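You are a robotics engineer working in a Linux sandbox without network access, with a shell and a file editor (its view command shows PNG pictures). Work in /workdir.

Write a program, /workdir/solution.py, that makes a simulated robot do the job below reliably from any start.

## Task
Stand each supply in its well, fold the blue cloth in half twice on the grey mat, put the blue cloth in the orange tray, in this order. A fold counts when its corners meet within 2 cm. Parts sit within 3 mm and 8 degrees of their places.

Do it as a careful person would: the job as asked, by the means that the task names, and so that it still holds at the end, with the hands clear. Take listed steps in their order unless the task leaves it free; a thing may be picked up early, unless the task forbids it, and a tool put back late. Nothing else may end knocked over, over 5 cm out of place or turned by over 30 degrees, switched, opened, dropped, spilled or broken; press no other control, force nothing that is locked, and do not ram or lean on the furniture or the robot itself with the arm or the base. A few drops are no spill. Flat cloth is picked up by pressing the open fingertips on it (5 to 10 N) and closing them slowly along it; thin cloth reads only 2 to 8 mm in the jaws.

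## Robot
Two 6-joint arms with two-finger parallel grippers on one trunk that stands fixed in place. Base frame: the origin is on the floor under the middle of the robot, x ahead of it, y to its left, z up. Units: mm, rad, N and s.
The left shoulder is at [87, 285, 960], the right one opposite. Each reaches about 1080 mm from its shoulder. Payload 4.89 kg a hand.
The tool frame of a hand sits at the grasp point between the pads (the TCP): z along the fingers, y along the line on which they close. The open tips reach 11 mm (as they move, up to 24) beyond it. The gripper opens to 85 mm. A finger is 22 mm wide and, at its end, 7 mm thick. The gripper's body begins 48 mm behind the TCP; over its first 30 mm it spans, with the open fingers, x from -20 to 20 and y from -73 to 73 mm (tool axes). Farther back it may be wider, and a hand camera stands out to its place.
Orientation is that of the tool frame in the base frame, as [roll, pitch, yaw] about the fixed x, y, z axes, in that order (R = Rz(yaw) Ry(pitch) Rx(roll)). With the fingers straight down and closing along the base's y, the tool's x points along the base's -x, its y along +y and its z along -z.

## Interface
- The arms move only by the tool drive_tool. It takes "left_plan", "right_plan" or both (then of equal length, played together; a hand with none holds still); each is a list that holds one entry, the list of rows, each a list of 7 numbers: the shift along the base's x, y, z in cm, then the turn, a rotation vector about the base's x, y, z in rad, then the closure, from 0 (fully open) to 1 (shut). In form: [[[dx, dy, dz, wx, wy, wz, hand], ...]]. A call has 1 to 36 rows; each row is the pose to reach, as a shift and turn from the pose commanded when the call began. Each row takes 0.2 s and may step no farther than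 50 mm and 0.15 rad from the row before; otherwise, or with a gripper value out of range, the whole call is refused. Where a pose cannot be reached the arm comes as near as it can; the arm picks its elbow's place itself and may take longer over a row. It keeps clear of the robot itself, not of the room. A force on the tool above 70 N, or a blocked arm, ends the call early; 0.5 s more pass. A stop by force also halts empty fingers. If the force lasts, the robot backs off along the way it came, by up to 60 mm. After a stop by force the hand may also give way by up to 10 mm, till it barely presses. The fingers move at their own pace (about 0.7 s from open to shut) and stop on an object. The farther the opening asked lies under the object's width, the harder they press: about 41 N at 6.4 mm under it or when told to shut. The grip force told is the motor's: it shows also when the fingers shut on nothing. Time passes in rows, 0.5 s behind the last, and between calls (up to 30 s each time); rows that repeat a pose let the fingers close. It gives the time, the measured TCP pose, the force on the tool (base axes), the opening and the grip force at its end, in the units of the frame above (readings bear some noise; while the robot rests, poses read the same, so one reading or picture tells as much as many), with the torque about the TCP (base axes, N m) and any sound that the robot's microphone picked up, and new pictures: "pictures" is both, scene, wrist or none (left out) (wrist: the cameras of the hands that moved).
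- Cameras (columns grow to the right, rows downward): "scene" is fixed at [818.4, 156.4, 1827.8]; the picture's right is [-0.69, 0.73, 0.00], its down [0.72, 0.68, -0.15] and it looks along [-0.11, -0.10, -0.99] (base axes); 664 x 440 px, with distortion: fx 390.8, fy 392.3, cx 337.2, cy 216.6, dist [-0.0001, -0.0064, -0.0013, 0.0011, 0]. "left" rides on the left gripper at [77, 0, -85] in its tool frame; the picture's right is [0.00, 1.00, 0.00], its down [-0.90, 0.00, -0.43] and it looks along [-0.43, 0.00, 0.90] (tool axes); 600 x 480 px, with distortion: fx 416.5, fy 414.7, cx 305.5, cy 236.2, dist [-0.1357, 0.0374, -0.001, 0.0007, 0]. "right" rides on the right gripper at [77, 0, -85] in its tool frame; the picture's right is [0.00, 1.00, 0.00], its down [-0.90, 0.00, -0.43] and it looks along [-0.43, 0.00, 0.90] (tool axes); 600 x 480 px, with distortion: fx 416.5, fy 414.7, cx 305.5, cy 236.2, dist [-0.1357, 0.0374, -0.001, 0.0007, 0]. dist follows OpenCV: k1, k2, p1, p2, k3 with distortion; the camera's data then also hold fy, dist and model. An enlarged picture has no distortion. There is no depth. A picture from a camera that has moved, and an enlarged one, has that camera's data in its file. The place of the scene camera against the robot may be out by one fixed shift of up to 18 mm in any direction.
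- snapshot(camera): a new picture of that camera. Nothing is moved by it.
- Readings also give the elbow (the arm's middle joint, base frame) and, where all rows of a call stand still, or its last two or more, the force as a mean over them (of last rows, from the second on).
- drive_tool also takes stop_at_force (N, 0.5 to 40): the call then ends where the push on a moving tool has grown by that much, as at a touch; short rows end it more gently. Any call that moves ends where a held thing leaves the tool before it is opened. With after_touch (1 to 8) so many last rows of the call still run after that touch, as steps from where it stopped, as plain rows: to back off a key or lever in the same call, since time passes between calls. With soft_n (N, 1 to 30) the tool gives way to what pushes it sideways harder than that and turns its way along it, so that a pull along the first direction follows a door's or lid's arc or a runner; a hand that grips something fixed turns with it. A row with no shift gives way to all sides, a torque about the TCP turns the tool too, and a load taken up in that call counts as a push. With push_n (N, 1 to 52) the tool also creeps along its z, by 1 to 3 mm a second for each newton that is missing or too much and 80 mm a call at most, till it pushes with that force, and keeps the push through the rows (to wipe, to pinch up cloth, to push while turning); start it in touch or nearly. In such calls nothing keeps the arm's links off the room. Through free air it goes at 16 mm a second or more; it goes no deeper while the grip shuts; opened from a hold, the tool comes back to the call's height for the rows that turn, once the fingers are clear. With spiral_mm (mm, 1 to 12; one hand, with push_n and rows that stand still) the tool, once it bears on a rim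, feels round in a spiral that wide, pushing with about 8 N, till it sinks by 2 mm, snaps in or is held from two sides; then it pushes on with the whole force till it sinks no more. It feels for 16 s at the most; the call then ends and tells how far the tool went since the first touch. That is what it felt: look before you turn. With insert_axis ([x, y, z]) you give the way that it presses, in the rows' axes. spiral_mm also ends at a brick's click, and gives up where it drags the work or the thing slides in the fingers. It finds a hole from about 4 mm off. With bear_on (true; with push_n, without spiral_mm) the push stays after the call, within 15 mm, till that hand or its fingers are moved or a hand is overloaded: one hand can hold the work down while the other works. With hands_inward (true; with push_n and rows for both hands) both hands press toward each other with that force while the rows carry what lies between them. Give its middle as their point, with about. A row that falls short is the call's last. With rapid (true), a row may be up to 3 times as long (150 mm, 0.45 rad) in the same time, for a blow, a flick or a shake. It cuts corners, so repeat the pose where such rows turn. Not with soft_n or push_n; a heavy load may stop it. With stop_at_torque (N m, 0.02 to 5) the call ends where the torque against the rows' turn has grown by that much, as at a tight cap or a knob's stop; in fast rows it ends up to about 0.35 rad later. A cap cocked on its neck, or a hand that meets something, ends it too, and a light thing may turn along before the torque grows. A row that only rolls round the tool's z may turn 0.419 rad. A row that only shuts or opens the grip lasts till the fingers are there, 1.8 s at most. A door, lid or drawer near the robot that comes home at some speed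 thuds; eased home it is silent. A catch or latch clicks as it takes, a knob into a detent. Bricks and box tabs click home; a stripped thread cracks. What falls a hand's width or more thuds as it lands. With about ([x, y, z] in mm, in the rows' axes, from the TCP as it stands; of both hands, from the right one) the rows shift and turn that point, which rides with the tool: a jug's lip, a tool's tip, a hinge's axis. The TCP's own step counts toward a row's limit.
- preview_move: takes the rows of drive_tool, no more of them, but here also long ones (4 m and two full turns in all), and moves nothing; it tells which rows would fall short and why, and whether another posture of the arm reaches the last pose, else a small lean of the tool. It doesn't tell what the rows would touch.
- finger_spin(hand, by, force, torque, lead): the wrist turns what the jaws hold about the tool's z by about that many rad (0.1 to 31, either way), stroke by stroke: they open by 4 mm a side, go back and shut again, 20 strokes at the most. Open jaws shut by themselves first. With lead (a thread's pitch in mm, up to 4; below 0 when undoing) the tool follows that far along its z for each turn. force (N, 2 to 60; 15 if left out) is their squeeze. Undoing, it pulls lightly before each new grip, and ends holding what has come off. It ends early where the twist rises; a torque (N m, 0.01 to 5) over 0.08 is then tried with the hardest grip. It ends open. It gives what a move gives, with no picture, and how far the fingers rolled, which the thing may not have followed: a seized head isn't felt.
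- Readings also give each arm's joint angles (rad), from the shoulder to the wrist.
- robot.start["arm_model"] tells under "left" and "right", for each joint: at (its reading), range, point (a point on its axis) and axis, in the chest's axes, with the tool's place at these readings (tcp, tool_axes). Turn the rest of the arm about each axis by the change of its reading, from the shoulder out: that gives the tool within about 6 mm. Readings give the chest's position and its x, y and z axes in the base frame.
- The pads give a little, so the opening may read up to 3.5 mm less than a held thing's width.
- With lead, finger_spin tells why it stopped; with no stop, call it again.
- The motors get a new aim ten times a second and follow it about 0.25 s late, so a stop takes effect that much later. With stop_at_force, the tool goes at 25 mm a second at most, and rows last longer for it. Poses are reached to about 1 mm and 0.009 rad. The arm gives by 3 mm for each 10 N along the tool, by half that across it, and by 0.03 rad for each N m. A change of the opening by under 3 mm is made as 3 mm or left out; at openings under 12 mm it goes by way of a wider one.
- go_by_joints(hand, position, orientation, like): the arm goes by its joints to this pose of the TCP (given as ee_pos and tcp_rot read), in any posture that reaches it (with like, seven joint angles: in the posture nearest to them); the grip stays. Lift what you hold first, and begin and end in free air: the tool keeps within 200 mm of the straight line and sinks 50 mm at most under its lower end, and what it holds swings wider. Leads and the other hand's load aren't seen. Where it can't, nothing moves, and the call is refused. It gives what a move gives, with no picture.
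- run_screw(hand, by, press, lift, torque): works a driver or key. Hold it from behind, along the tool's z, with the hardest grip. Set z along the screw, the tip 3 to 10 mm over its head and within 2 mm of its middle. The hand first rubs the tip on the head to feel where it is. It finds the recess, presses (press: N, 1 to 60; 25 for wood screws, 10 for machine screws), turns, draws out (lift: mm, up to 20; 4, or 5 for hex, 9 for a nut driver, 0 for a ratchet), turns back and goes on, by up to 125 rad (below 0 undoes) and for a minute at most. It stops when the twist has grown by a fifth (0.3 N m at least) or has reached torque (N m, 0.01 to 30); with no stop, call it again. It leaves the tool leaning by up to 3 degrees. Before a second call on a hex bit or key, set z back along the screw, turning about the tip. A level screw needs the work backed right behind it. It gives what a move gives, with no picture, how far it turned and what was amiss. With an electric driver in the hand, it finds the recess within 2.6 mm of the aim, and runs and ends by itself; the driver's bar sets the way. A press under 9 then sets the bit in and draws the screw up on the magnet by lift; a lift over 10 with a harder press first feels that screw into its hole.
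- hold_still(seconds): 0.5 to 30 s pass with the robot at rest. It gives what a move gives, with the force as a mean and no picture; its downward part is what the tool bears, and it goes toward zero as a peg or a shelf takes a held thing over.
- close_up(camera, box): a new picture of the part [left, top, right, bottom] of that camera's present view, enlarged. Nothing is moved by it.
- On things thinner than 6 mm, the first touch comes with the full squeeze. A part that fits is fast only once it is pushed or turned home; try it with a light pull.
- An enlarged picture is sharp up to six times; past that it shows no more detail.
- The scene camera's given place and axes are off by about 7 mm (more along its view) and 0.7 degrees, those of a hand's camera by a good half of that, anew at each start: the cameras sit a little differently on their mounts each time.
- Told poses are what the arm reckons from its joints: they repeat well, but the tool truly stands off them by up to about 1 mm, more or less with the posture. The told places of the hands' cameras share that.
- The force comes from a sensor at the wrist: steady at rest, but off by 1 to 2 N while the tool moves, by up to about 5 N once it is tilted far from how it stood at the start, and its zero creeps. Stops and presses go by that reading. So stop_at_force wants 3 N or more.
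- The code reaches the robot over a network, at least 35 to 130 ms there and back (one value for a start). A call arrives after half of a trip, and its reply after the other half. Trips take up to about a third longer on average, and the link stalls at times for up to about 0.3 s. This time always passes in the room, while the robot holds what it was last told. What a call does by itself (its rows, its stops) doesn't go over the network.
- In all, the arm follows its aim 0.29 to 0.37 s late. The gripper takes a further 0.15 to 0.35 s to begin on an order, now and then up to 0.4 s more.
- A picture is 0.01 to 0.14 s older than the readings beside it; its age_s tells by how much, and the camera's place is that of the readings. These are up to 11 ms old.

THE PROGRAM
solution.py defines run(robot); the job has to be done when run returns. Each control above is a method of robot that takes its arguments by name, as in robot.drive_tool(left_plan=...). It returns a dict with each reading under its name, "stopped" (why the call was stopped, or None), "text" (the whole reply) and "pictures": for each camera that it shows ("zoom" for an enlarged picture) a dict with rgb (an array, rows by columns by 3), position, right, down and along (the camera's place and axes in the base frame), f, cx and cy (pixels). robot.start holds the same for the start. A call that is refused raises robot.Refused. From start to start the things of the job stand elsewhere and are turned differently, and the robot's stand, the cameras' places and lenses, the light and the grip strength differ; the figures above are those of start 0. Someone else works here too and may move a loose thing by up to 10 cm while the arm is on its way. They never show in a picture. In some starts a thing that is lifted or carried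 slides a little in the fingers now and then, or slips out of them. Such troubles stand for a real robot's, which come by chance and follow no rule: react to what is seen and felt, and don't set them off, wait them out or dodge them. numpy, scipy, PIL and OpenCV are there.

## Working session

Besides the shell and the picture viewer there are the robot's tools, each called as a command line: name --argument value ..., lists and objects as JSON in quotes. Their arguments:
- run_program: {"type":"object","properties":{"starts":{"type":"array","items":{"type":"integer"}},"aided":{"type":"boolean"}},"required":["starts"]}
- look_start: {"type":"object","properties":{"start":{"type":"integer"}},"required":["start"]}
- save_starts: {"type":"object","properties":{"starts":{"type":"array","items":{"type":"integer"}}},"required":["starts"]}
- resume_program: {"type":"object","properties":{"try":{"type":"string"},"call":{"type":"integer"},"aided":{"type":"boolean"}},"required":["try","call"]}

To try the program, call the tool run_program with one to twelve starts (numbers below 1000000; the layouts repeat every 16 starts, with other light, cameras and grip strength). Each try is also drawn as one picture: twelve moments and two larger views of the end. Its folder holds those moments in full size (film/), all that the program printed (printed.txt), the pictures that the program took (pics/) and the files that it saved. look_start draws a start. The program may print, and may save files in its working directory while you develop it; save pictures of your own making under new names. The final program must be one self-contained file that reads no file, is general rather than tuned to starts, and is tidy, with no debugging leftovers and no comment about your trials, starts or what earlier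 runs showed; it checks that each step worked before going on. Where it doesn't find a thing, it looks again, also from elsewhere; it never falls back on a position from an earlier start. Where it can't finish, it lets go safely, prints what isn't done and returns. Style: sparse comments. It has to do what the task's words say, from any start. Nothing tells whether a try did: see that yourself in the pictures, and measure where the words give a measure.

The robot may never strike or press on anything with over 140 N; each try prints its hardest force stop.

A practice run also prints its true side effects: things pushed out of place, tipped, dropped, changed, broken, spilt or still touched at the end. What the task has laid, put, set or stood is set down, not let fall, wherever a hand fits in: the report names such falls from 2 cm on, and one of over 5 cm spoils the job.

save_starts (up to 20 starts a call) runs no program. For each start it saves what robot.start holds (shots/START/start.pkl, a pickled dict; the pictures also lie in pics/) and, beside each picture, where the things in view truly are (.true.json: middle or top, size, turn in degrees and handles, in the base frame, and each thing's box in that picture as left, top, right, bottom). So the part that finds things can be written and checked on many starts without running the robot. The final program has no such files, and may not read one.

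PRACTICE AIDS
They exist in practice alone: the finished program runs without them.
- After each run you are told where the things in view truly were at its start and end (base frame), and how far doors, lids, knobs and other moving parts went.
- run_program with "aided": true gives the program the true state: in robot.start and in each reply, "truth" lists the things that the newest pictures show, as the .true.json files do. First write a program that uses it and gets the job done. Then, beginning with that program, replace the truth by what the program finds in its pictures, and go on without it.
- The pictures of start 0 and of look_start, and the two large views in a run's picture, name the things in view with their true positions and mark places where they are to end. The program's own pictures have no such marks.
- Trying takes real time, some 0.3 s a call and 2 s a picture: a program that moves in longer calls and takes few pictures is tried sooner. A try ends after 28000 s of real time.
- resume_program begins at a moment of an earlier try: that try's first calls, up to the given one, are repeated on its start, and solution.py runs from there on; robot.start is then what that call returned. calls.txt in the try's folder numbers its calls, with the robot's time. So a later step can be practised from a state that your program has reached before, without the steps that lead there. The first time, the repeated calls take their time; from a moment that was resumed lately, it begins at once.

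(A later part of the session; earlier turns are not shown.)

View /workdir/view/scene_0.png

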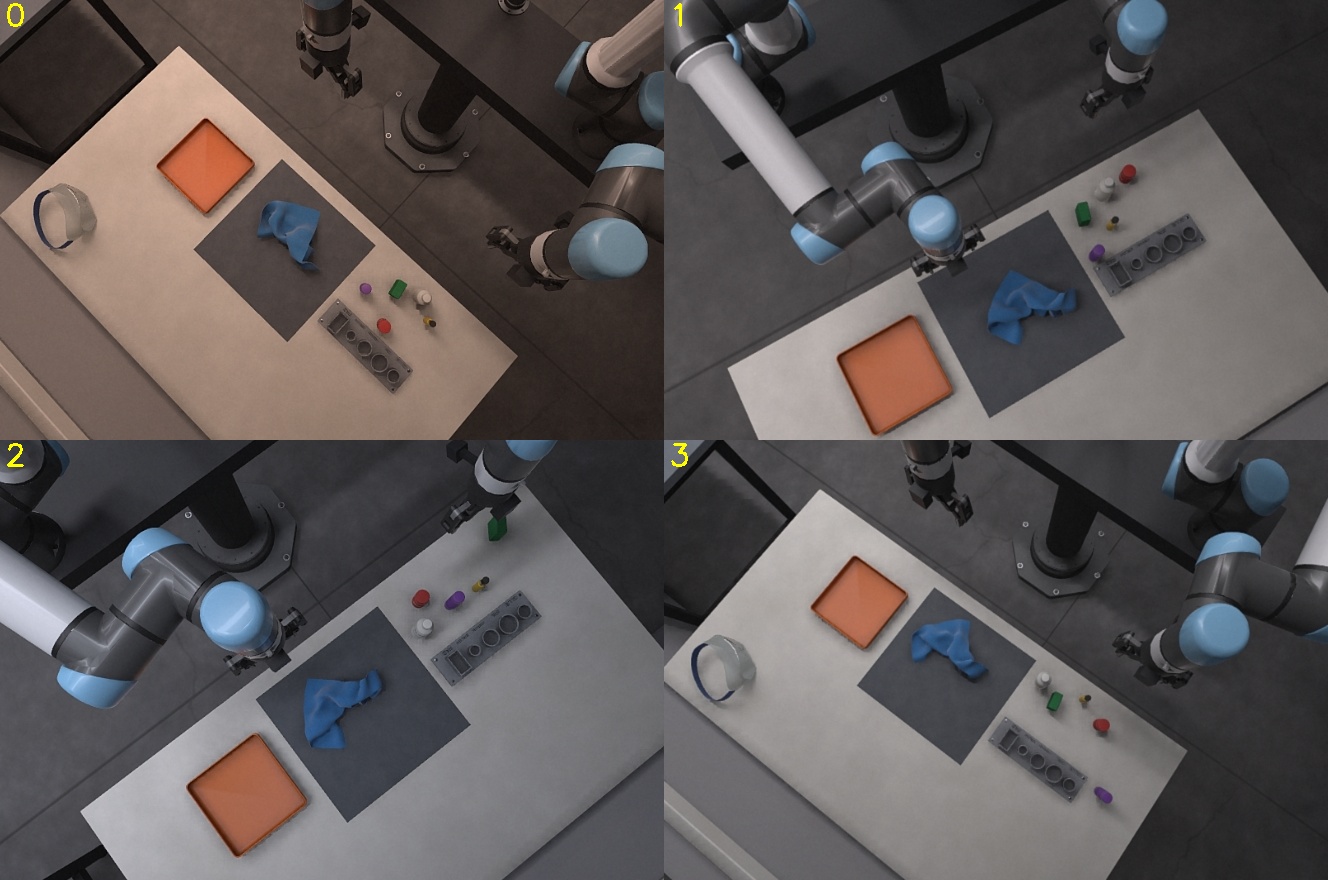

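View /workdir/view/scene_1.png

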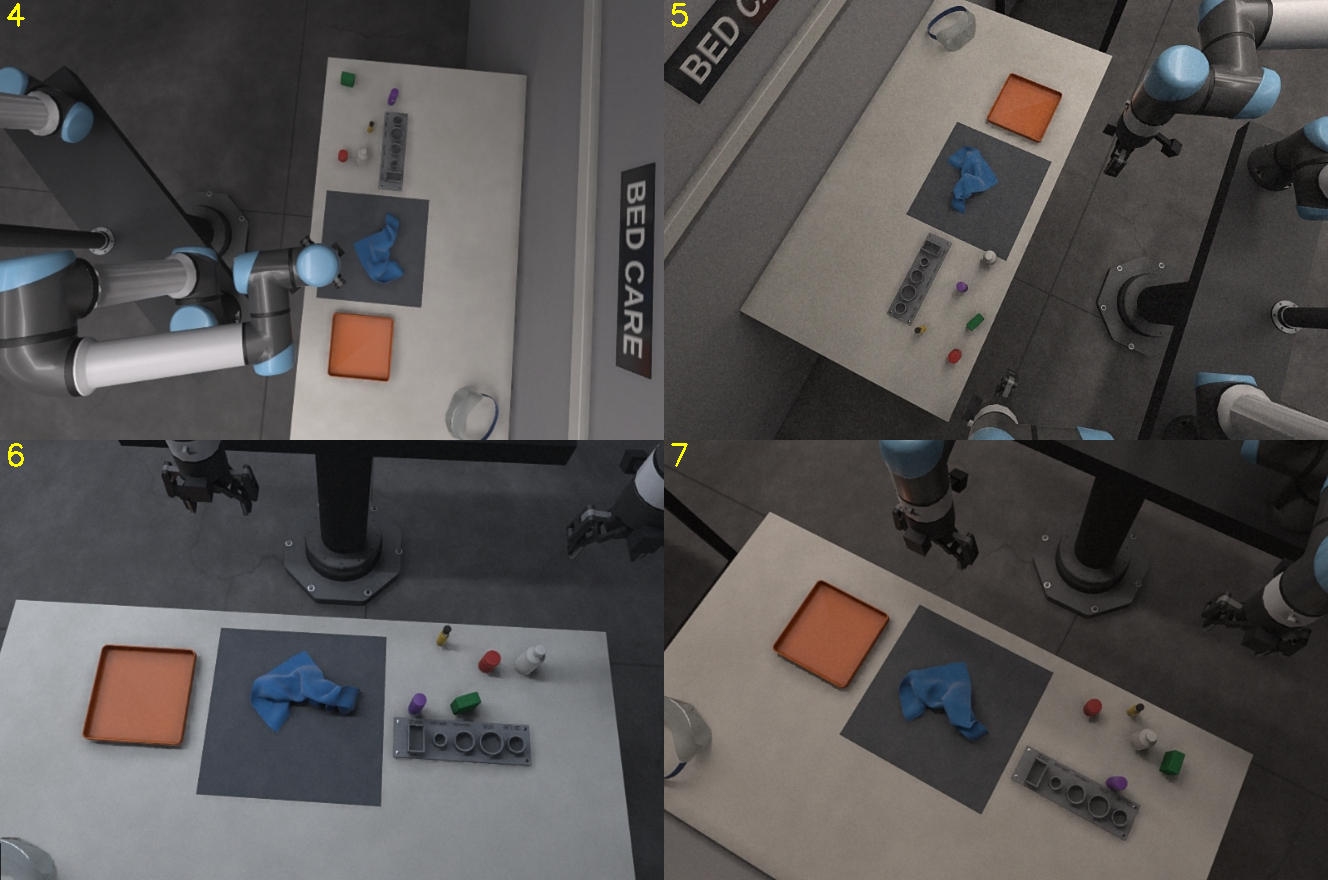

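View /workdir/view/scene_2.png

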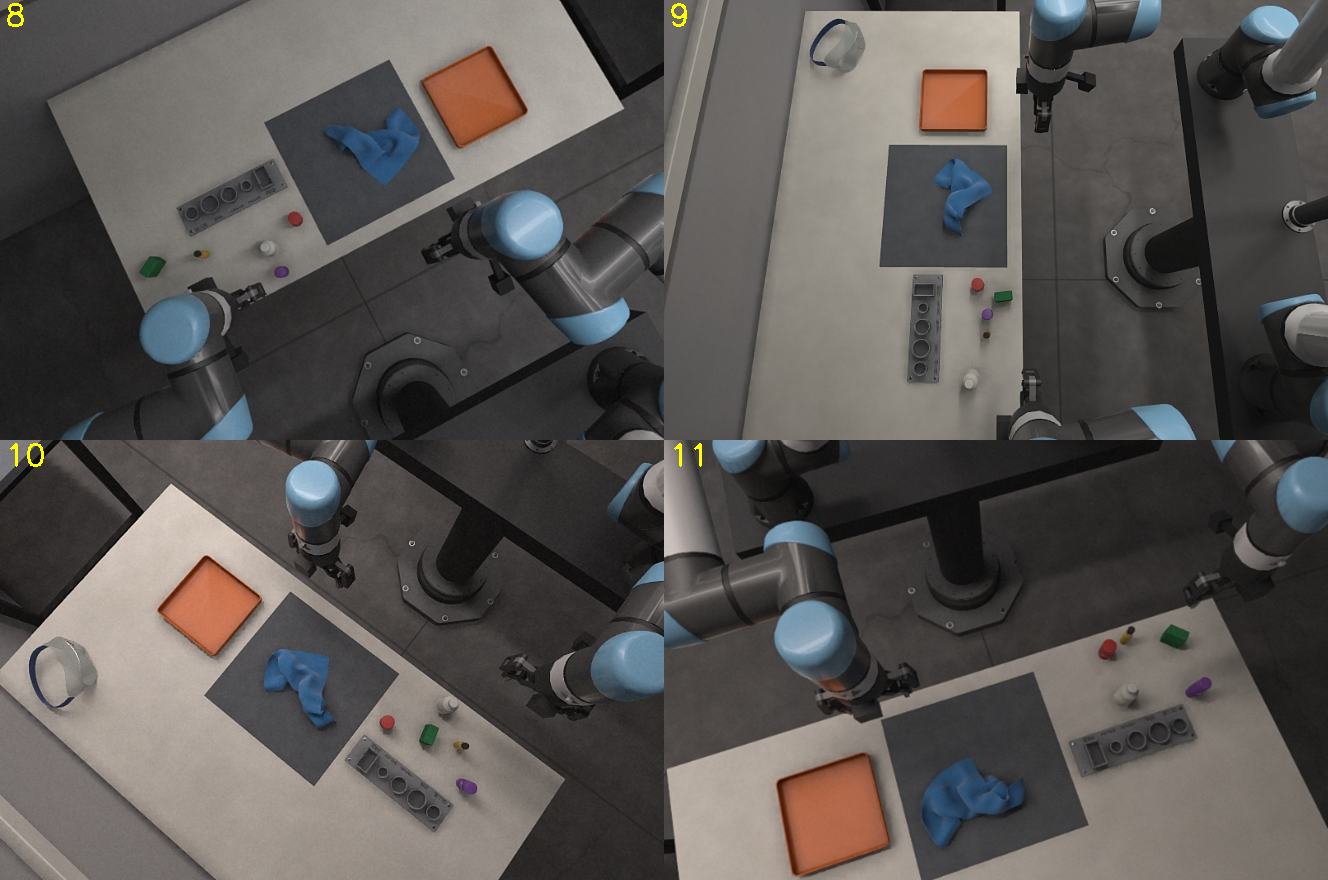

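View /workdir/view/scene_3.png

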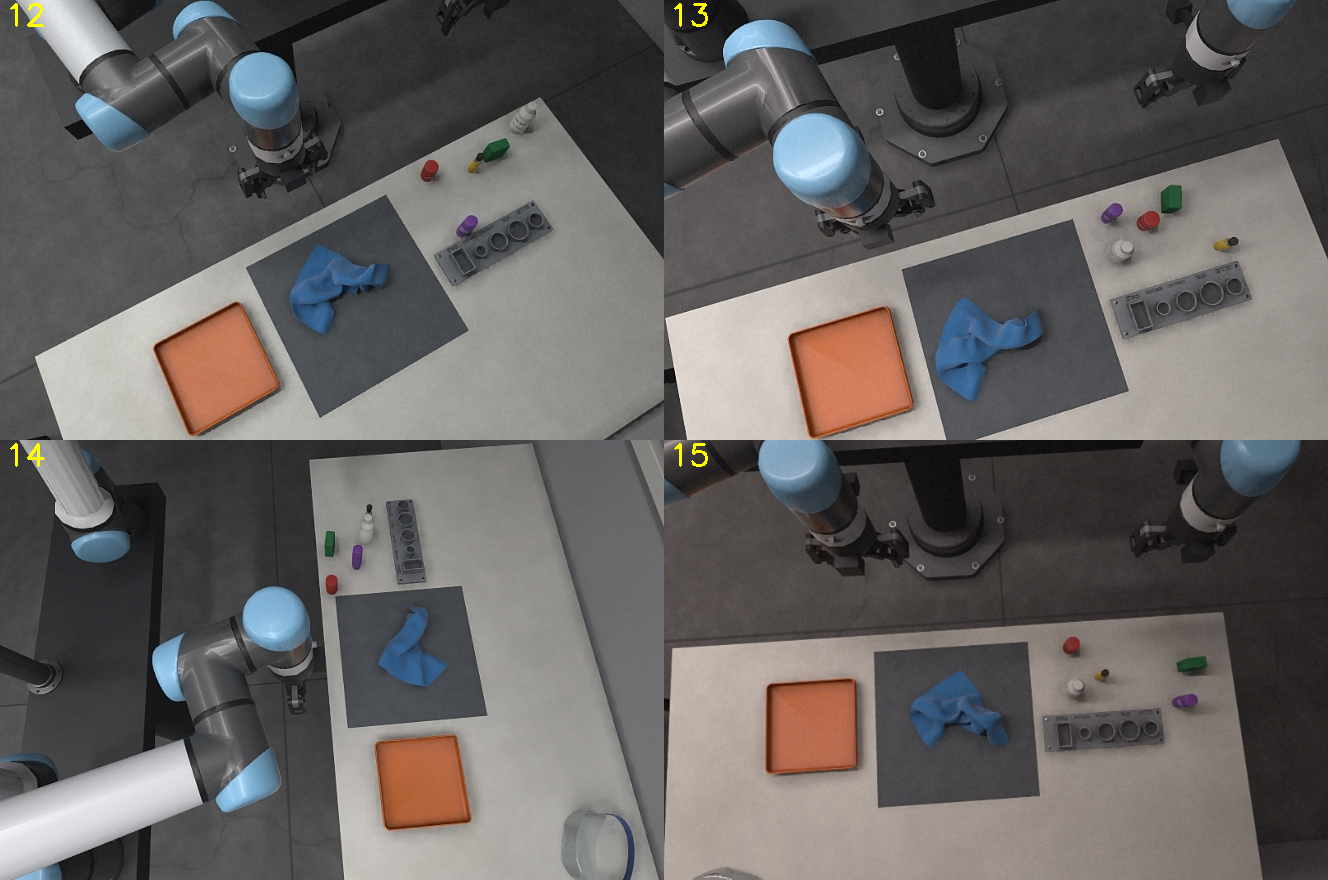

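```bash
cd /workdir && python3 -c "
import json,pickle
for i in range(16):
    t=json.load(open(f'shots/{i}/pics/000_scene.true.json'))
    s=pickle.load(open(f'shots/{i}/start.pkl','rb'))
    print('==',i, s['left_ee_pos'], s['right_ee_pos'], s['chest position'], s['chest axes'][0], s['pictures']['scene']['position'],s['pictures']['scene']['f'],s['pictures']['left']['f'])
    for th in t['things']:
        th.pop('box',None)
        print('  ',' '.join(f'{k}={v}' for k,v in th.items()).replace('.0',''))
"
```

```text
== 0 [568.0, 386.1, 1049.2] [548.5, -115.4, 1090.1] [-0.0, 0.0, 960.2] [1.0, -0.0004, 0.0] [ 818.4  156.4 1827.8] 390.8 416.5
   name=glue stick centre=[796, 233, 784] size=[26, 26, 88] yaw=-140 tilt=0 foot_top_z=[740, 828]
   name=small alcohol bottle centre=[713, 355, 792] size=[38, 38, 104] yaw=-173 tilt=0 foot_top_z=[740, 844]
   name=grease pot centre=[834, 333, 768] size=[32, 32, 56] yaw=-11 tilt=0 foot_top_z=[740, 796]
   name=dust brush centre=[747, 413, 779] size=[19, 19, 78] yaw=-75 tilt=0 foot_top_z=[740, 818]
   name=scouring block centre=[739, 298, 770] size=[24, 46, 60] yaw=-80 tilt=0 foot_top_z=[740, 800]
   name=blue cloth centre=[824, -6, 763] corners=[[802, -111, 766], [895, -69, 765], [841, 119, 757], [726, 4, 743]] top_z=808 own_corners=[[841, 119, 757], [834, 20, 743], [895, -69, 765], [726, 4, 743]] lies_open=0.31
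   name=grey mat top=[865, 0, 742] size=[360, 350] yaw=-90
   name=care tray top=[850, -320, 744] size=[194, 194] yaw=-90
== 1 [570.0, 244.2, 1037.5] [677.2, -187.1, 992.5] [-0.0, -0.1, 960.1] [1.0, -0.0004, 0.0] [ 923.6 -196.5 2153.3] 594.5 416.5
   name=glue stick centre=[794, 115, 784] size=[26, 26, 88] yaw=122 tilt=0 foot_top_z=[740, 828]
   name=small alcohol bottle centre=[672, 215, 792] size=[38, 38, 104] yaw=138 tilt=0 foot_top_z=[740, 844]
   name=grease pot centre=[664, 287, 768] size=[32, 32, 56] yaw=-35 tilt=0 foot_top_z=[740, 796]
   name=dust brush centre=[751, 188, 779] size=[19, 19, 78] yaw=-66 tilt=0 foot_top_z=[740, 818]
   name=scouring block centre=[697, 140, 770] size=[24, 46, 60] yaw=72 tilt=0 foot_top_z=[740, 800]
   name=blue cloth centre=[818, -71, 761] corners=[[826, -188, 755], [885, -140, 743], [840, 36, 759], [724, -72, 743]] top_z=807 own_corners=[[837, 34, 743], [848, -62, 743], [885, -140, 743], [724, -72, 743]] lies_open=0.3
   name=grey mat top=[815, -100, 742] size=[360, 350] yaw=-90
   name=care tray top=[800, -420, 744] size=[194, 194] yaw=-90
   name=orange tray centre=[800, -420, 751] size=[200, 200, 22] yaw=-90 tilt=0 foot_top_z=[740, 762]
== 2 [636.1, 322.6, 995.4] [613.5, -115.9, 1018.2] [-0.1, -0.1, 960.1] [1.0, -0.0004, 0.0] [ 765.9  -79.7 1831.9] 460.2 416.5
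   name=glue stick centre=[742, 267, 784] size=[26, 26, 88] yaw=-133 tilt=0 foot_top_z=[740, 828]
   name=small alcohol bottle centre=[747, 171, 792] size=[38, 38, 104] yaw=13 tilt=0 foot_top_z=[740, 844]
   name=grease pot centre=[691, 213, 768] size=[32, 32, 56] yaw=10 tilt=0 foot_top_z=[740, 796]
   name=dust brush centre=[749, 341, 779] size=[19, 19, 78] yaw=-82 tilt=0 foot_top_z=[740, 818]
   name=scouring block centre=[667, 461, 770] size=[24, 46, 60] yaw=-125 tilt=0 foot_top_z=[740, 800]
   name=blue cloth centre=[765, -79, 760] corners=[[807, -192, 747], [854, -129, 743], [757, 35, 750], [676, -105, 743]] top_z=796 own_corners=[[751, 22, 743], [792, -55, 743], [854, -129, 743], [676, -105, 743]] lies_open=0.3
   name=grey mat top=[815, -50, 742] size=[360, 350] yaw=-90
   name=care tray top=[800, -370, 744] size=[194, 194] yaw=-90
   name=orange tray centre=[800, -370, 751] size=[200, 200, 22] yaw=-90 tilt=0 foot_top_z=[740, 762]
== 3 [574.7, 409.9, 1023.8] [549.9, -109.5, 1051.7] [0.1, 0.0, 960.2] [1.0, -0.0004, 0.0] [ 830.1  243.  1808.6] 383.7 416.5
   name=glue stick centre=[828, 563, 784] size=[26, 26, 88] yaw=91 tilt=0 foot_top_z=[740, 828]
   name=small alcohol bottle centre=[681, 275, 792] size=[38, 38, 104] yaw=-94 tilt=0 foot_top_z=[740, 844]
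   name=grease pot centre=[685, 467, 768] size=[32, 32, 56] yaw=-75 tilt=0 foot_top_z=[740, 796]
   name=dust brush centre=[654, 393, 779] size=[19, 19, 78] yaw=-100 tilt=0 foot_top_z=[740, 818]
   name=scouring block centre=[707, 333, 770] size=[24, 46, 60] yaw=101 tilt=0 foot_top_z=[740, 800]
   name=blue cloth centre=[755, 26, 760] corners=[[789, -89, 758], [845, -38, 743], [741, 140, 744], [661, 13, 743]] top_z=805 own_corners=[[741, 140, 744], [780, 48, 743], [845, -38, 743], [661, 13, 743]] lies_open=0.3
   name=grey mat top=[815, 50, 742] size=[360, 350] yaw=-90
   name=care tray top=[800, -270, 744] size=[194, 194] yaw=-90
   name=orange tray centre=[800, -270, 751] size=[200, 200, 22] yaw=-90 tilt=0 foot_top_z=[740, 762]
== 4 [442.6, 433.1, 1073.8] [432.1, -506.0, 1059.0] [0.1, 0.0, 960.2] [1.0, 0.0, 0.0] [ 467.6 -502.2 2043.1] 383.1 416.5
   name=glue stick centre=[947, -231, 784] size=[26, 26, 88] yaw=-8 tilt=0 foot_top_z=[740, 828]
   name=small alcohol bottle centre=[741, -318, 792] size=[38, 38, 104] yaw=-26 tilt=0 foot_top_z=[740, 844]
   name=grease pot centre=[693, -275, 768] size=[32, 32, 56] yaw=82 tilt=0 foot_top_z=[740, 796]
   name=dust brush centre=[826, -261, 779] size=[19, 19, 78] yaw=-168 tilt=0 foot_top_z=[740, 818]
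   name=scouring block centre=[874, -82, 770] size=[24, 46, 60] yaw=-144 tilt=0 foot_top_z=[740, 800]
   name=blue cloth centre=[601, -594, 759] corners=[[512, -661, 759], [606, -702, 746], [692, -513, 743], [533, -524, 743]] top_z=798 own_corners=[[692, -513, 743], [635, -599, 743], [606, -702, 746], [533, -524, 743]] lies_open=0.33
   name=grey mat top=[576, -576, 742] size=[360, 350] yaw=-135
   name=care tray top=[339, -792, 744] size=[194, 194] yaw=-135
   name=orange tray centre=[339, -792, 751] size=[200, 200, 22] yaw=-135 tilt=0 foot_top_z=[740, 762]
== 5 [577.7, 479.5, 1046.4] [550.6, -104.8, 1074.8] [-0.1, 0.1, 960.0] [1.0, -0.0004, 0.0] [ 647.8  304.4 1778.7] 342.2 416.5
   name=glue stick centre=[771, 306, 784] size=[26, 26, 88] yaw=52 tilt=0 foot_top_z=[740, 828]
   name=small alcohol bottle centre=[735, 197, 793] size=[38, 38, 104] yaw=-2 tilt=4 foot_top_z=[740, 846]
   name=grease pot centre=[708, 483, 768] size=[32, 32, 56] yaw=-30 tilt=0 foot_top_z=[740, 796]
   name=dust brush centre=[827, 461, 779] size=[19, 19, 78] yaw=-52 tilt=0 foot_top_z=[740, 818]
   name=scouring block centre=[696, 377, 770] size=[24, 46, 60] yaw=158 tilt=0 foot_top_z=[740, 800]
   name=blue cloth centre=[908, -4, 760] corners=[[970, -104, 755], [1003, -34, 743], [872, 100, 743], [819, -42, 743]] top_z=796 own_corners=[[872, 100, 743], [911, 12, 743], [1003, -34, 743], [819, -42, 743]] lies_open=0.31
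   name=grey mat top=[865, 0, 742] size=[360, 350] yaw=-90
   name=care tray top=[850, -320, 744] size=[194, 194] yaw=-90
== 6 [616.4, 431.0, 1076.4] [529.8, -184.1, 1021.3] [0.1, -0.1, 960.0] [1.0, -0.0004, 0.0] [1046.4   57.  1758.2] 498.9 416.5
   name=glue stick centre=[797, 190, 784] size=[26, 26, 88] yaw=-104 tilt=0 foot_top_z=[740, 828]
   name=small alcohol bottle centre=[690, 417, 792] size=[38, 38, 104] yaw=-92 tilt=0 foot_top_z=[740, 844]
   name=grease pot centre=[694, 339, 768] size=[32, 32, 56] yaw=-96 tilt=0 foot_top_z=[740, 796]
   name=dust brush centre=[646, 245, 779] size=[19, 19, 78] yaw=-93 tilt=0 foot_top_z=[740, 818]
   name=scouring block centre=[785, 288, 770] size=[24, 46, 60] yaw=-160 tilt=0 foot_top_z=[740, 800]
   name=blue cloth centre=[774, -30, 761] corners=[[791, -144, 757], [860, -85, 743], [764, 78, 743], [682, -43, 743]] top_z=806 own_corners=[[764, 78, 743], [785, -15, 743], [860, -85, 743], [682, -43, 743]] lies_open=0.3
   name=grey mat top=[815, -50, 742] size=[360, 350] yaw=-90
   name=care tray top=[800, -370, 744] size=[194, 194] yaw=-90
   name=orange tray centre=[800, -370, 751] size=[200, 200, 22] yaw=-90 tilt=0 foot_top_z=[740, 762]
== 7 [574.0, 322.4, 1039.8] [669.3, -191.1, 1041.2] [0.2, 0.0, 960.0] [1.0, -0.0004, 0.0] [ 970.   97. 1784.] 457.7 416.5
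   name=glue stick centre=[852, 297, 784] size=[26, 26, 88] yaw=159 tilt=0 foot_top_z=[740, 828]
   name=small alcohol bottle centre=[743, 312, 792] size=[38, 38, 104] yaw=167 tilt=0 foot_top_z=[740, 844]
   name=grease pot centre=[729, 189, 768] size=[32, 32, 56] yaw=4 tilt=0 foot_top_z=[740, 796]
   name=dust brush centre=[691, 273, 779] size=[19, 19, 78] yaw=-114 tilt=0 foot_top_z=[740, 818]
   name=scouring block centre=[757, 388, 770] size=[24, 46, 60] yaw=93 tilt=0 foot_top_z=[740, 800]
   name=blue cloth centre=[865, -102, 759] corners=[[875, -214, 764], [944, -158, 743], [881, 14, 744], [764, -114, 743]] top_z=795 own_corners=[[881, 14, 744], [892, -81, 743], [944, -158, 743], [764, -114, 743]] lies_open=0.32
   name=grey mat top=[865, -100, 742] size=[360, 350] yaw=-90
   name=care tray top=[850, -420, 744] size=[194, 194] yaw=-90
   name=orange tray centre=[850, -420, 751] size=[200, 200, 22] yaw=-90 tilt=0 foot_top_z=[740, 762]
== 8 [609.6, 232.1, 1044.9] [533.3, -175.2, 1084.7] [-0.0, -0.1, 960.3] [1.0, 0.0, 0.0] [ 583.5   32.  1863.5] 456.2 416.5
   name=glue stick centre=[632, 152, 784] size=[26, 26, 88] yaw=-168 tilt=0 foot_top_z=[740, 828]
   name=small alcohol bottle centre=[697, 156, 792] size=[38, 38, 104] yaw=-67 tilt=0 foot_top_z=[740, 844]
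   name=grease pot centre=[731, 69, 768] size=[32, 32, 56] yaw=19 tilt=0 foot_top_z=[740, 796]
   name=dust brush centre=[758, 304, 779] size=[19, 19, 78] yaw=-116 tilt=0 foot_top_z=[740, 818]
   name=scouring block centre=[786, 423, 770] size=[24, 46, 60] yaw=-149 tilt=0 foot_top_z=[740, 800]
   name=blue cloth centre=[814, -185, 757] corners=[[779, -302, 754], [870, -285, 743], [901, -93, 744], [706, -166, 743]] top_z=794 own_corners=[[901, -93, 744], [843, -170, 743], [870, -285, 743], [706, -166, 743]] lies_open=0.36
   name=grey mat top=[815, -150, 742] size=[360, 350] yaw=-90
   name=care tray top=[800, -470, 744] size=[194, 194] yaw=-90
== 9 [660.8, 411.0, 1088.0] [626.6, -174.8, 1045.4] [-0.2, -0.1, 960.1] [1.0, -0.0004, 0.0] [ 708.8  245.  1802.3] 382.1 416.5
   name=glue stick centre=[741, 253, 784] size=[26, 26, 88] yaw=-86 tilt=0 foot_top_z=[740, 828]
   name=small alcohol bottle centre=[781, 408, 792] size=[38, 38, 104] yaw=-90 tilt=0 foot_top_z=[740, 844]
   name=grease pot centre=[768, 178, 768] size=[32, 32, 56] yaw=-150 tilt=0 foot_top_z=[740, 796]
   name=dust brush centre=[743, 302, 779] size=[19, 19, 78] yaw=-102 tilt=0 foot_top_z=[740, 818]
   name=scouring block centre=[701, 208, 770] size=[24, 46, 60] yaw=96 tilt=0 foot_top_z=[740, 800]
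   name=blue cloth centre=[823, -65, 762] corners=[[859, -178, 748], [904, -114, 743], [818, 45, 744], [732, -85, 743]] top_z=807 own_corners=[[818, 45, 744], [847, -39, 743], [904, -114, 743], [732, -85, 743]] lies_open=0.3
   name=care tray top=[850, -370, 744] size=[194, 194] yaw=-90
   name=orange tray centre=[850, -370, 751] size=[200, 200, 22] yaw=-90 tilt=0 foot_top_z=[740, 762]
== 10 [580.3, 276.6, 1039.7] [611.1, -176.1, 986.2] [0.0, -0.0, 960.0] [1.0, -0.0004, 0.0] [ 834.    58.6 1800.8] 413.3 416.5
   name=glue stick centre=[764, 356, 784] size=[26, 26, 88] yaw=42 tilt=0 foot_top_z=[740, 828]
   name=small alcohol bottle centre=[638, 215, 792] size=[38, 38, 104] yaw=168 tilt=0 foot_top_z=[740, 844]
   name=grease pot centre=[759, 126, 768] size=[32, 32, 56] yaw=-16 tilt=0 foot_top_z=[740, 796]
   name=dust brush centre=[695, 297, 779] size=[19, 19, 78] yaw=-116 tilt=0 foot_top_z=[740, 818]
   name=scouring block centre=[721, 222, 770] size=[24, 46, 60] yaw=-77 tilt=0 foot_top_z=[740, 800]
   name=blue cloth centre=[815, -89, 758] corners=[[808, -206, 759], [884, -160, 743], [831, 24, 743], [717, -87, 743]] top_z=796 own_corners=[[831, 24, 743], [843, -72, 743], [884, -160, 743], [717, -87, 743]] lies_open=0.33
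   name=grey mat top=[815, -100, 742] size=[360, 350] yaw=-90
   name=care tray top=[800, -420, 744] size=[194, 194] yaw=-90
   name=orange tray centre=[800, -420, 751] size=[200, 200, 22] yaw=-90 tilt=0 foot_top_z=[740, 762]
== 11 [686.1, 329.9, 1047.4] [686.0, -270.3, 1054.1] [-0.0, -0.1, 960.1] [1.0, -0.0004, 0.0] [ 924.5 -139.7 1815.7] 492.0 416.5
   name=glue stick centre=[798, 350, 784] size=[26, 26, 88] yaw=110 tilt=0 foot_top_z=[740, 828]
   name=small alcohol bottle centre=[763, 197, 792] size=[38, 38, 104] yaw=157 tilt=0 foot_top_z=[740, 844]
   name=grease pot centre=[651, 201, 768] size=[32, 32, 56] yaw=49 tilt=0 foot_top_z=[740, 796]
   name=dust brush centre=[636, 254, 779] size=[19, 19, 78] yaw=-105 tilt=0 foot_top_z=[740, 818]
   name=scouring block centre=[670, 357, 770] size=[24, 46, 60] yaw=136 tilt=0 foot_top_z=[740, 800]
   name=blue cloth centre=[866, -179, 760] corners=[[824, -277, 757], [940, -272, 753], [884, -73, 746], [782, -162, 743]] top_z=806 own_corners=[[856, -70, 752], [832, -152, 743], [940, -272, 753], [782, -162, 743]] lies_open=0.34
   name=grey mat top=[815, -150, 742] size=[360, 350] yaw=-90
   name=care tray top=[800, -470, 744] size=[194, 194] yaw=-90
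   name=orange tray centre=[800, -470, 751] size=[200, 200, 22] yaw=-90 tilt=0 foot_top_z=[740, 762]
== 12 [500.9, 252.0, 1050.7] [614.9, -186.3, 1028.7] [0.1, -0.1, 960.1] [1.0, -0.0004, 0.0] [ 917.  -253.1 1802. ] 479.9 416.5
   name=glue stick centre=[800, 135, 784] size=[26, 26, 88] yaw=30 tilt=0 foot_top_z=[740, 828]
   name=small alcohol bottle centre=[643, 396, 792] size=[38, 38, 104] yaw=21 tilt=0 foot_top_z=[740, 844]
   name=grease pot centre=[646, 139, 768] size=[32, 32, 56] yaw=72 tilt=0 foot_top_z=[740, 796]
   name=dust brush centre=[682, 239, 779] size=[19, 19, 78] yaw=-82 tilt=0 foot_top_z=[740, 818]
   name=scouring block centre=[676, 301, 770] size=[24, 46, 60] yaw=171 tilt=0 foot_top_z=[740, 800]
   name=blue cloth centre=[771, -165, 759] corners=[[788, -280, 757], [852, -239, 743], [789, -45, 744], [670, -167, 743]] top_z=803 own_corners=[[789, -45, 744], [797, -149, 743], [852, -239, 743], [670, -167, 743]] lies_open=0.34
   name=grey mat top=[815, -150, 742] size=[360, 350] yaw=-90
   name=care tray top=[800, -470, 744] size=[194, 194] yaw=-90
   name=orange tray centre=[800, -470, 751] size=[200, 200, 22] yaw=-90 tilt=0 foot_top_z=[740, 762]
== 13 [543.1, 329.5, 1048.3] [609.9, -135.8, 1075.4] [-0.1, 0.0, 959.9] [1.0, -0.0004, 0.0] [ 792.1  -22.6 1829.8] 533.0 416.5
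   name=glue stick centre=[658, 247, 784] size=[26, 26, 88] yaw=48 tilt=0 foot_top_z=[740, 828]
   name=small alcohol bottle centre=[732, 240, 792] size=[38, 38, 104] yaw=-35 tilt=0 foot_top_z=[740, 844]
   name=grease pot centre=[691, 316, 768] size=[32, 32, 56] yaw=31 tilt=0 foot_top_z=[740, 796]
   name=dust brush centre=[778, 444, 779] size=[19, 19, 78] yaw=-91 tilt=0 foot_top_z=[740, 818]
   name=scouring block centre=[663, 375, 770] size=[24, 46, 60] yaw=71 tilt=0 foot_top_z=[740, 800]
   name=blue cloth centre=[823, -48, 759] corners=[[819, -157, 756], [923, -108, 743], [824, 54, 757], [728, -76, 743]] top_z=807 own_corners=[[791, 59, 744], [824, -27, 743], [923, -108, 743], [728, -76, 743]] lies_open=0.33
   name=grey mat top=[815, 0, 742] size=[360, 350] yaw=-90
   name=care tray top=[800, -320, 744] size=[194, 194] yaw=-90
   name=orange tray centre=[800, -320, 751] size=[200, 200, 22] yaw=-90 tilt=0 foot_top_z=[740, 762]
== 14 [639.5, 475.1, 1077.7] [547.2, -122.2, 1032.4] [-0.0, 0.0, 959.9] [1.0, -0.0004, 0.0] [ 600.9 -317.  1768.1] 414.3 416.5
   name=glue stick centre=[708, 268, 784] size=[26, 26, 88] yaw=149 tilt=0 foot_top_z=[740, 828]
   name=small alcohol bottle centre=[743, 350, 792] size=[38, 38, 104] yaw=128 tilt=0 foot_top_z=[740, 844]
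   name=grease pot centre=[633, 201, 768] size=[32, 32, 56] yaw=135 tilt=0 foot_top_z=[740, 796]
   name=dust brush centre=[754, 402, 779] size=[19, 19, 78] yaw=-92 tilt=0 foot_top_z=[740, 818]
   name=scouring block centre=[638, 325, 770] size=[24, 46, 60] yaw=-11 tilt=0 foot_top_z=[740, 800]
   name=blue cloth centre=[827, 24, 760] corners=[[852, -93, 744], [913, -40, 743], [838, 137, 744], [732, -26, 754]] top_z=804 own_corners=[[838, 137, 744], [839, 51, 743], [913, -40, 743], [756, -18, 743]] lies_open=0.33
   name=grey mat top=[815, 0, 742] size=[360, 350] yaw=-90
   name=care tray top=[800, -320, 744] size=[194, 194] yaw=-90
   name=orange tray centre=[800, -320, 751] size=[200, 200, 22] yaw=-90 tilt=0 foot_top_z=[740, 762]
== 15 [573.9, 444.2, 1095.0] [558.4, -48.2, 1088.5] [-0.1, 0.1, 960.1] [1.0, -0.0004, 0.0] [ 855.3  133.  1853.3] 477.5 416.5
   name=glue stick centre=[806, 561, 784] size=[26, 26, 88] yaw=32 tilt=0 foot_top_z=[740, 828]
   name=small alcohol bottle centre=[760, 321, 792] size=[38, 38, 104] yaw=116 tilt=0 foot_top_z=[740, 844]
   name=grease pot centre=[662, 326, 768] size=[32, 32, 56] yaw=-140 tilt=0 foot_top_z=[740, 796]
   name=dust brush centre=[734, 387, 779] size=[19, 19, 78] yaw=-81 tilt=0 foot_top_z=[740, 818]
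   name=scouring block centre=[724, 594, 770] size=[24, 46, 60] yaw=3 tilt=0 foot_top_z=[740, 800]
   name=blue cloth centre=[800, 70, 760] corners=[[787, -49, 756], [870, -8, 743], [870, 169, 743], [696, 70, 743]] top_z=802 own_corners=[[870, 169, 743], [819, 89, 743], [870, -8, 743], [696, 70, 743]] lies_open=0.34
   name=grey mat top=[815, 50, 742] size=[360, 350] yaw=-90
   name=care tray top=[800, -270, 744] size=[194, 194] yaw=-90
```

```bash
cd /workdir && cat > solution.py <<'EOF'
import numpy as np, cv2, pickle, time, json
from scipy.spatial.transform import Rotation as Rot

def down(yaw, tilt=0.0):
    return Rot.from_euler('z', yaw).as_matrix() @ Rot.from_euler('y', tilt).as_matrix() @ np.diag([-1., 1., -1.])

class Bot:
    def __init__(s, robot):
        s.r = robot; s.last = robot.start
        s.p = {h: np.array(robot.start[h+'_ee_pos'], float) for h in ('left','right')}
        s.R = {h: Rot.from_euler('xyz', robot.start[h+'_tcp_rot']).as_matrix() for h in ('left','right')}
        s.g = {h: 0.0 for h in ('left','right')}
    def move(s, h, p, R=None, g=None, **kw):
        R = s.R[h] if R is None else R
        g = s.g[h] if g is None else g
        d = np.array(p, float) - s.p[h]; w = Rot.from_matrix(R @ s.R[h].T).as_rotvec()
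        n = int(max(1, np.ceil(np.linalg.norm(d)/45), np.ceil(np.linalg.norm(w)/.14)))
        rows = [[*(d*i/n/10), *(w*i/n), g] for i in range(1, n+1)]
        s.last = s.r.drive_tool(**{h+'_plan': [rows]}, **kw)
        s.p[h] = np.array(p, float); s.R[h] = R; s.g[h] = g
        return s.last

def proj(c, P):
    d = np.array(P) - c['position']
    return np.array([c['cx'] + c['f']*(d@c['right'])/(d@c['along']), c['cy'] + c['f']*(d@c['down'])/(d@c['along'])])

def run(robot):
    b = Bot(robot)
    print(robot.start.keys())
    print(robot.start['truth'])
    out = []
    sc = robot.start['pictures']['scene']
    for P in ([890,340,750],[824,-6,760]):
        u = proj(sc, P)
        t=time.time()
        r = robot.close_up(camera='scene', box=[int(u[0]-66), int(u[1]-60), int(u[0]+66), int(u[1]+60)]); out.append(r)
        print(r['text'], time.time()-t, {k:(v if k!='rgb' else v.shape) for k,v in r['pictures']['zoom'].items()})
    t=time.time()
    r = b.move('left', [890,340,950], down(0, 0.44), pictures='wrist'); out.append(r); print(r['text'], r['truth'], time.time()-t)
    r = b.move('right', [850,0,950], down(0, 0.44), pictures='wrist'); out.append(r); print(r['text'])
    r = robot.close_up(camera='left', box=[50,150,330,400]); out.append(r)
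    print({k:(v if k!='rgb' else v.shape) for k,v in r['pictures']['zoom'].items()})
    r = robot.close_up(camera='left', box=[280,150,560,400]); out.append(r)
    r = b.move('left', [660,340,880], down(0, -0.3), pictures='wrist'); out.append(r)
    r = b.move('right', [750,0,830], down(0, -0.3), g=1, pictures='both'); out.append(r); print(r['text'])
    print(robot.preview_move(right_plan=[[[50,0,0,0,0,0,0]]]))
    pickle.dump(out, open('explore.pkl','wb'))
EOF
```

```text
(no output)
```

run_program --starts '[0]' --aided true

```text
start 0: the program ran to its end; ended at 10 s after 9 calls; force stops 0; side effects: none; picture: runs/002_start0/film.png
truly, at the start (base frame, mm): glue stick middle [796.0, 233.0, 784.0], turned -140.0 degrees; small alcohol bottle middle [713.0, 355.0, 792.0], turned -173.0 degrees; grease pot middle [834.0, 333.0, 768.0], turned -11.0 degrees; dust brush middle [747.0, 413.0, 779.0], turned -75.0 degrees; scouring block middle [739.0, 298.0, 770.0], turned -80.0 degrees; blue cloth middle [824.0, -6.0, 763.0], its own corners [[841.0, 119.0, 757.0], [834.0, 20.0, 743.0], [895.0, -69.0, 765.0], [726.0, 4.0, 743.0]], 31% lying open; grey mat top [865.0, 0.0, 742.0], turned -90.0 degrees; care tray top [850.0, -320.0, 744.0], turned -90.0 degrees
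truly, at the end (base frame, mm): glue stick middle [796.0, 233.0, 784.0], turned -140.0 degrees; small alcohol bottle middle [713.0, 355.0, 792.0], turned -173.0 degrees; grease pot middle [834.0, 333.0, 768.0], turned -11.0 degrees; dust brush middle [747.0, 413.0, 779.0], turned -75.0 degrees; scouring block middle [739.0, 298.0, 770.0], turned -80.0 degrees; blue cloth middle [824.0, -6.0, 763.0], its own corners [[841.0, 119.0, 757.0], [834.0, 20.0, 743.0], [895.0, -69.0, 765.0], [726.0, 4.0, 743.0]], 31% lying open; grey mat top [865.0, 0.0, 742.0], turned -90.0 degrees; care tray top [850.0, -320.0, 744.0], turned -90.0 degrees; orange tray middle [850.0, -320.0, 751.0], turned -90.0 degrees
pos: [613.4, 346.7, 893.6]
left_tcp_rot: [-3.14, 0.367, 3.141]
left_ft_force: [0.0, -0.8, 0.5]
left_wrist_torque: [0.14, 0.01, 0.06]
left_gripper_width: 85.2
left_gripper_force: 0.1
left_joint angles: [-0.133, 0.227, 0.0, 2.176, 2.765, 1.52, -0.126]
left_elbow: [156.0, 425.9, 1373.8]
right_ee_pos: [664.1, -32.2, 869.6]
right_tcp_rot: [3.14, 0.424, 3.138]
right_ft_force: [0.0, 0.4, 0.3]
right_wrist_torque: [-0.04, 0.01, -0.01]
right_gripper_width: 0.0
right_gripper_force: 32.8
right_joint angles: [0.443, 0.592, 0.0, 1.707, 2.686, 1.747, 0.41]
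right_elbow: [271.1, -312.1, 1312.9]
right joints allow a turn about the tool's z of: [2.618, -3.316]
chest position: [-0.1, 0.0, 960.2]
chest axes: [[1.0, -0.0001, 0.0001], [0.0001, 1.0, 0.0], [-0.0001, 0.0, 1.0]]
{'stopped': None, 'text': 'right hand would fall short: row 1 (row 1: joint 3 at its end (1 is at the shoulder); short by 176.0 mm and 0.0 rad; no clear posture reaches the last pose from here)', 'right hand would fall short': 'row 1 (row 1: joint 3 at its end (1 is at the shoulder); short by 176.0 mm and 0.0 rad; no clear posture reaches the last pose from here)', 'truth': [{'name': 'glue stick', 'centre': [796.0, 233.0, 784.0], 'size': [26.0, 26.0, 88.0], 'yaw': -140.0, 'tilt': 0, 'foot_top_z': [740.0, 828.0]}, {'name': 'small alcohol bottle', 'centre': [713.0, 355.0, 792.0], 'size': [38.0, 38.0, 104.0], 'yaw': -173.0, 'tilt': 0, 'foot_top_z': [740.0, 844.0]}, {'name': 'grease pot', 'centre': [834.0, 333.0, 768.0], 'size': [32.0, 32.0, 56.0], 'yaw': -11.0, 'tilt': 0, 'foot_top_z': [740.0, 796.0]}, {'name': 'dust brush', 'centre': [747.0, 413.0, 779.0], 'size': [19.0, 19.0, 78.0], 'yaw': -75.0, 'tilt': 0, 'foot_top_z': [740.0, 818.0]}, {'name': 'scouring block', 'centre': [739.0, 298.0, 770.0], 'size': [24.0, 46.0, 60.0], 'yaw': -80.0, 'tilt': 0, 'foot_top_z': [740.0, 800.0]}, {'name': 'blue cloth', 'centre': [824.0, -6.0, 763.0], 'corners': [[802.0, -111.0, 766.0], [895.0, -69.0, 765.0], [841.0, 119.0, 757.0], [726.0, 4.0, 743.0]], 'top_z': 808.0, 'own_corners': [[841.0, 119.0, 757.0], [834.0, 20.0, 743.0], [895.0, -69.0, 765.0], [726.0, 4.0, 743.0]], 'lies_open': 0.31}, {'name': 'grey mat', 'top': [865.0, 0.0, 742.0], 'size': [360.0, 350.0], 'yaw': -90.0}, {'name': 'care tray', 'top': [850.0, -320.0, 744.0], 'size': [194.0, 194.0], 'yaw': -90.0}, {'name': 'orange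 tray', 'centre': [850.0, -320.0, 751.0], 'size': [200.0, 200.0, 22.0], 'yaw': -90.0, 'tilt': 0, 'foot_top_z': [740.0, 762.0]}], 'pictures': {}}
```

```bash
cd /workdir; ls -R runs/002_start0 | head -60; cat runs/002_start0/calls.txt | cut -c1-300; cut -c1-400 runs/002_start0/printed.txt | head -70
```

```text
runs/002_start0:
calls.txt
explore.pkl
film
film.png
pics
printed.txt
solution.py

runs/002_start0/film:
00_0s.png
01_0s.png
02_7s.png
03_7s.png
04_7s.png
05_7s.png
06_10s.png
07_10s.png
08_10s.png
09_10s.png
10_10s.png
11_10s.png

runs/002_start0/pics:
000_left.json
000_left.png
000_right.json
000_right.png
000_scene.json
000_scene.png
001_zoom.json
001_zoom.png
002_zoom.json
002_zoom.png
003_left.json
003_left.png
004_right.json
004_right.png
005_zoom.json
005_zoom.png
006_zoom.json
006_zoom.png
007_left.json
007_left.png
009_right.json
009_right.png
009_scene.json
009_scene.png
1 0.1 s close_up
2 0.1 s close_up
3 2.5 s drive_tool
4 4.8 s drive_tool
5 4.8 s close_up
6 4.9 s close_up
7 7.4 s drive_tool
8 9.5 s drive_tool
9 9.6 s preview_move
dict_keys(['stopped', 'text', 'clock', 'left_ee_pos', 'left_tcp_rot', 'left_ft_force', 'left_wrist_torque', 'left_gripper_width', 'left_gripper_force', 'left_joint angles', 'left_elbow', 'right_ee_pos', 'right_tcp_rot', 'right_ft_force', 'right_wrist_torque', 'right_gripper_width', 'right_gripper_force', 'right_joint angles', 'right_elbow', 'chest position', 'chest axes', 'truth', 'pictures', 'arm
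[{'name': 'glue stick', 'centre': [796.0, 233.0, 784.0], 'size': [26.0, 26.0, 88.0], 'yaw': -140.0, 'tilt': 0, 'foot_top_z': [740.0, 828.0]}, {'name': 'small alcohol bottle', 'centre': [713.0, 355.0, 792.0], 'size': [38.0, 38.0, 104.0], 'yaw': -173.0, 'tilt': 0, 'foot_top_z': [740.0, 844.0]}, {'name': 'grease pot', 'centre': [834.0, 333.0, 768.0], 'size': [32.0, 32.0, 56.0], 'yaw': -11.0, 'tilt': 
3.67 times; it has an f, cx and cy of its own 1.3697636127471924 {'position': array([ 818.4,  156.4, 1827.8]), 'right': array([-0.6853,  0.7282,  0.    ]), 'down': array([ 0.7203,  0.6779, -0.147 ]), 'along': array([-0.107 , -0.1007, -0.9891]), 'f': 1434.5, 'cx': 215.5, 'cy': -239.3, 'age_s': 0.026, 'rgb': (441, 664, 3)}
3.68 times; it has an f, cx and cy of its own 0.8920538425445557 {'position': array([ 818.4,  156.4, 1827.8]), 'right': array([-0.6853,  0.7282,  0.    ]), 'down': array([ 0.7203,  0.6779, -0.147 ]), 'along': array([-0.107 , -0.1007, -0.9891]), 'f': 1438.5, 'cx': 498.5, 'cy': 152.4, 'age_s': 0.043, 'rgb': (441, 664, 3)}
clock: 2.5
left_ee_pos: [844.0, 347.1, 963.4]
left_tcp_rot: [3.142, -0.374, 3.14]
left_ft_force: [0.3, 0.6, 2.2]
left_wrist_torque: [-0.08, -0.08, 0.0]
left_gripper_width: 85.2
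left_gripper_force: 0.0
left_joint angles: [-0.07, 1.199, 0.0, 0.086, 0.911, 1.597, -0.066]
left_elbow: [456.0, 441.1, 1114.1]
left hand out of reach, approached as far as the arm can: row 7 (row 7: joint 3 at its end (1 is at the shoulder); short by 6.0 mm and 0.017 rad)
right_ee_pos: [548.4, -115.4, 1090.1]
right_tcp_rot: [3.14, 0.004, 3.14]
right_ft_force: [0.1, -0.4, -0.4]
right_wrist_torque: [0.07, 0.01, -0.02]
right_gripper_width: 85.2
right_gripper_force: 0.0
right_joint angles: [0.321, 0.164, 0.0, 1.527, 1.695, 1.569, 0.323]
right_elbow: [123.9, -390.9, 1378.8]
left joints allow a turn about the tool's z of: [2.967, -2.967]
chest position: [-0.0, 0.0, 960.2]
chest axes: [[1.0, -0.0001, 0.0001], [0.0001, 1.0, -0.0001], [-0.0001, 0.0001, 1.0]] [{'name': 'glue stick', 'centre': [796.0, 233.0, 784.0], 'size': [26.0, 26.0, 88.0], 'yaw': -140.0, 'tilt': 0, 'foot_top_z': [740.0, 828.0]}, {'name': 'small alcohol bottle', 'centre': [713.0, 355.0, 792.0], 'size': [38.0, 38.0, 104.0], 'yaw': -173.0, 'tilt': 0, 'foot_top_z': [740.0, 844.0]}, {'name': 'grease pot'
clock: 4.8
left_ee_pos: [843.9, 347.1, 963.9]
left_tcp_rot: [3.142, -0.374, -3.141]
left_ft_force: [-0.5, 0.8, 1.1]
left_wrist_torque: [-0.12, -0.15, 0.02]
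left_gripper_width: 85.2
left_gripper_force: 0.0
left_joint angles: [-0.07, 1.201, 0.0, 0.08, 0.908, 1.597, -0.066]
left_elbow: [456.0, 441.1, 1114.1]
right_ee_pos: [764.3, -32.5, 989.1]
right_tcp_rot: [3.136, -0.313, -3.14]
right_ft_force: [0.2, -0.3, -0.3]
right_wrist_torque: [0.05, 0.05, -0.03]
right_gripper_width: 85.2
right_gripper_force: 0.1
right_joint angles: [0.305, 1.164, 0.0, 0.096, 0.962, 1.473, 0.29]
right_elbow: [430.0, -296.0, 1128.0]
right hand out of reach, approached as far as the arm can: row 6 (row 6: joint 3 at its end (1 is at the shoulder); short by 12.0 mm and 0.017 rad)
right joints allow a turn about the tool's z of: [2.618, -3.316]
chest position: [-0.0, 0.0, 960.2]
chest axes: [[1.0, 0.0, 0.0001], [0.0, 1.0, 0.0], [-0.0001, 0.0, 1.0]]
{'position': array([ 803.8,  347.5, 1069.2]), 'right': array([8.0e-04, 1.0e+00, 1.2e-03]), 'down': array([ 9.975e-01, -8.000e-04,  7.130e-02]), 'along': array([ 0.0713,  0.0011, -0.9975]), 'f': 741.2, 'cx': 522.7, 'cy': 162.7, 'age_s': 0.048, 'rgb': (479, 600, 3)}
clock: 9.5
left_ee_pos: [613.4, 346.7, 893.6]
left_tcp_rot: [-3.14, 0.367, 3.141]
left_ft_force: [0.0, -0.8, 0.5]
left_wrist_torque: [0.14, 0.01, 0.06]
left_gripper_width: 85.2
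left_gripper_force: 0.1
left_joint angles: [-0.133, 0.227, 0.0, 2.176, 2.765, 1.52, -0.126]
left_elbow: [156.0, 425.9, 1373.8]
right_ee_pos: [664.1, -32.2, 869.6]
right_tcp_rot: [3.14, 0.424, 3.138]
right_ft_force: [0.0, 0.4, 0.3]
right_wrist_torque: [-0.04, 0.01, -0.01]
right_gripper_width: 0.0
right_gripper_force: 32.8
right_joint angles: [0.443, 0.592, 0.0, 1.707, 2.686, 1.747, 0.41]
right_elbow: [271.1, -312.1, 1312.9]
right joints allow a turn about the tool's z of: [2.618, -3.316]
chest position: [-0.1, 0.0, 960.2]
chest axes: [[1.0, -0.0001, 0.0001], [0.0001, 1.0, 0.0], [-0.0001, 0.0, 1.0]]
{'stopped': None, 'text': 'right hand would fall short: row 1 (row 1: joint 3 at its end (1 is at the shoulder); short by 176.0 mm and 0.0 rad; no clear posture reaches the last pose from here)', 'right hand would fall short': 'row 1 (row 1: joint 3 at its end (1 is at the shoulder); short by 176.0 mm and 0.0 rad; no clear posture reaches the last pose from here)', 'truth': [{'name': 'glue stick',
```

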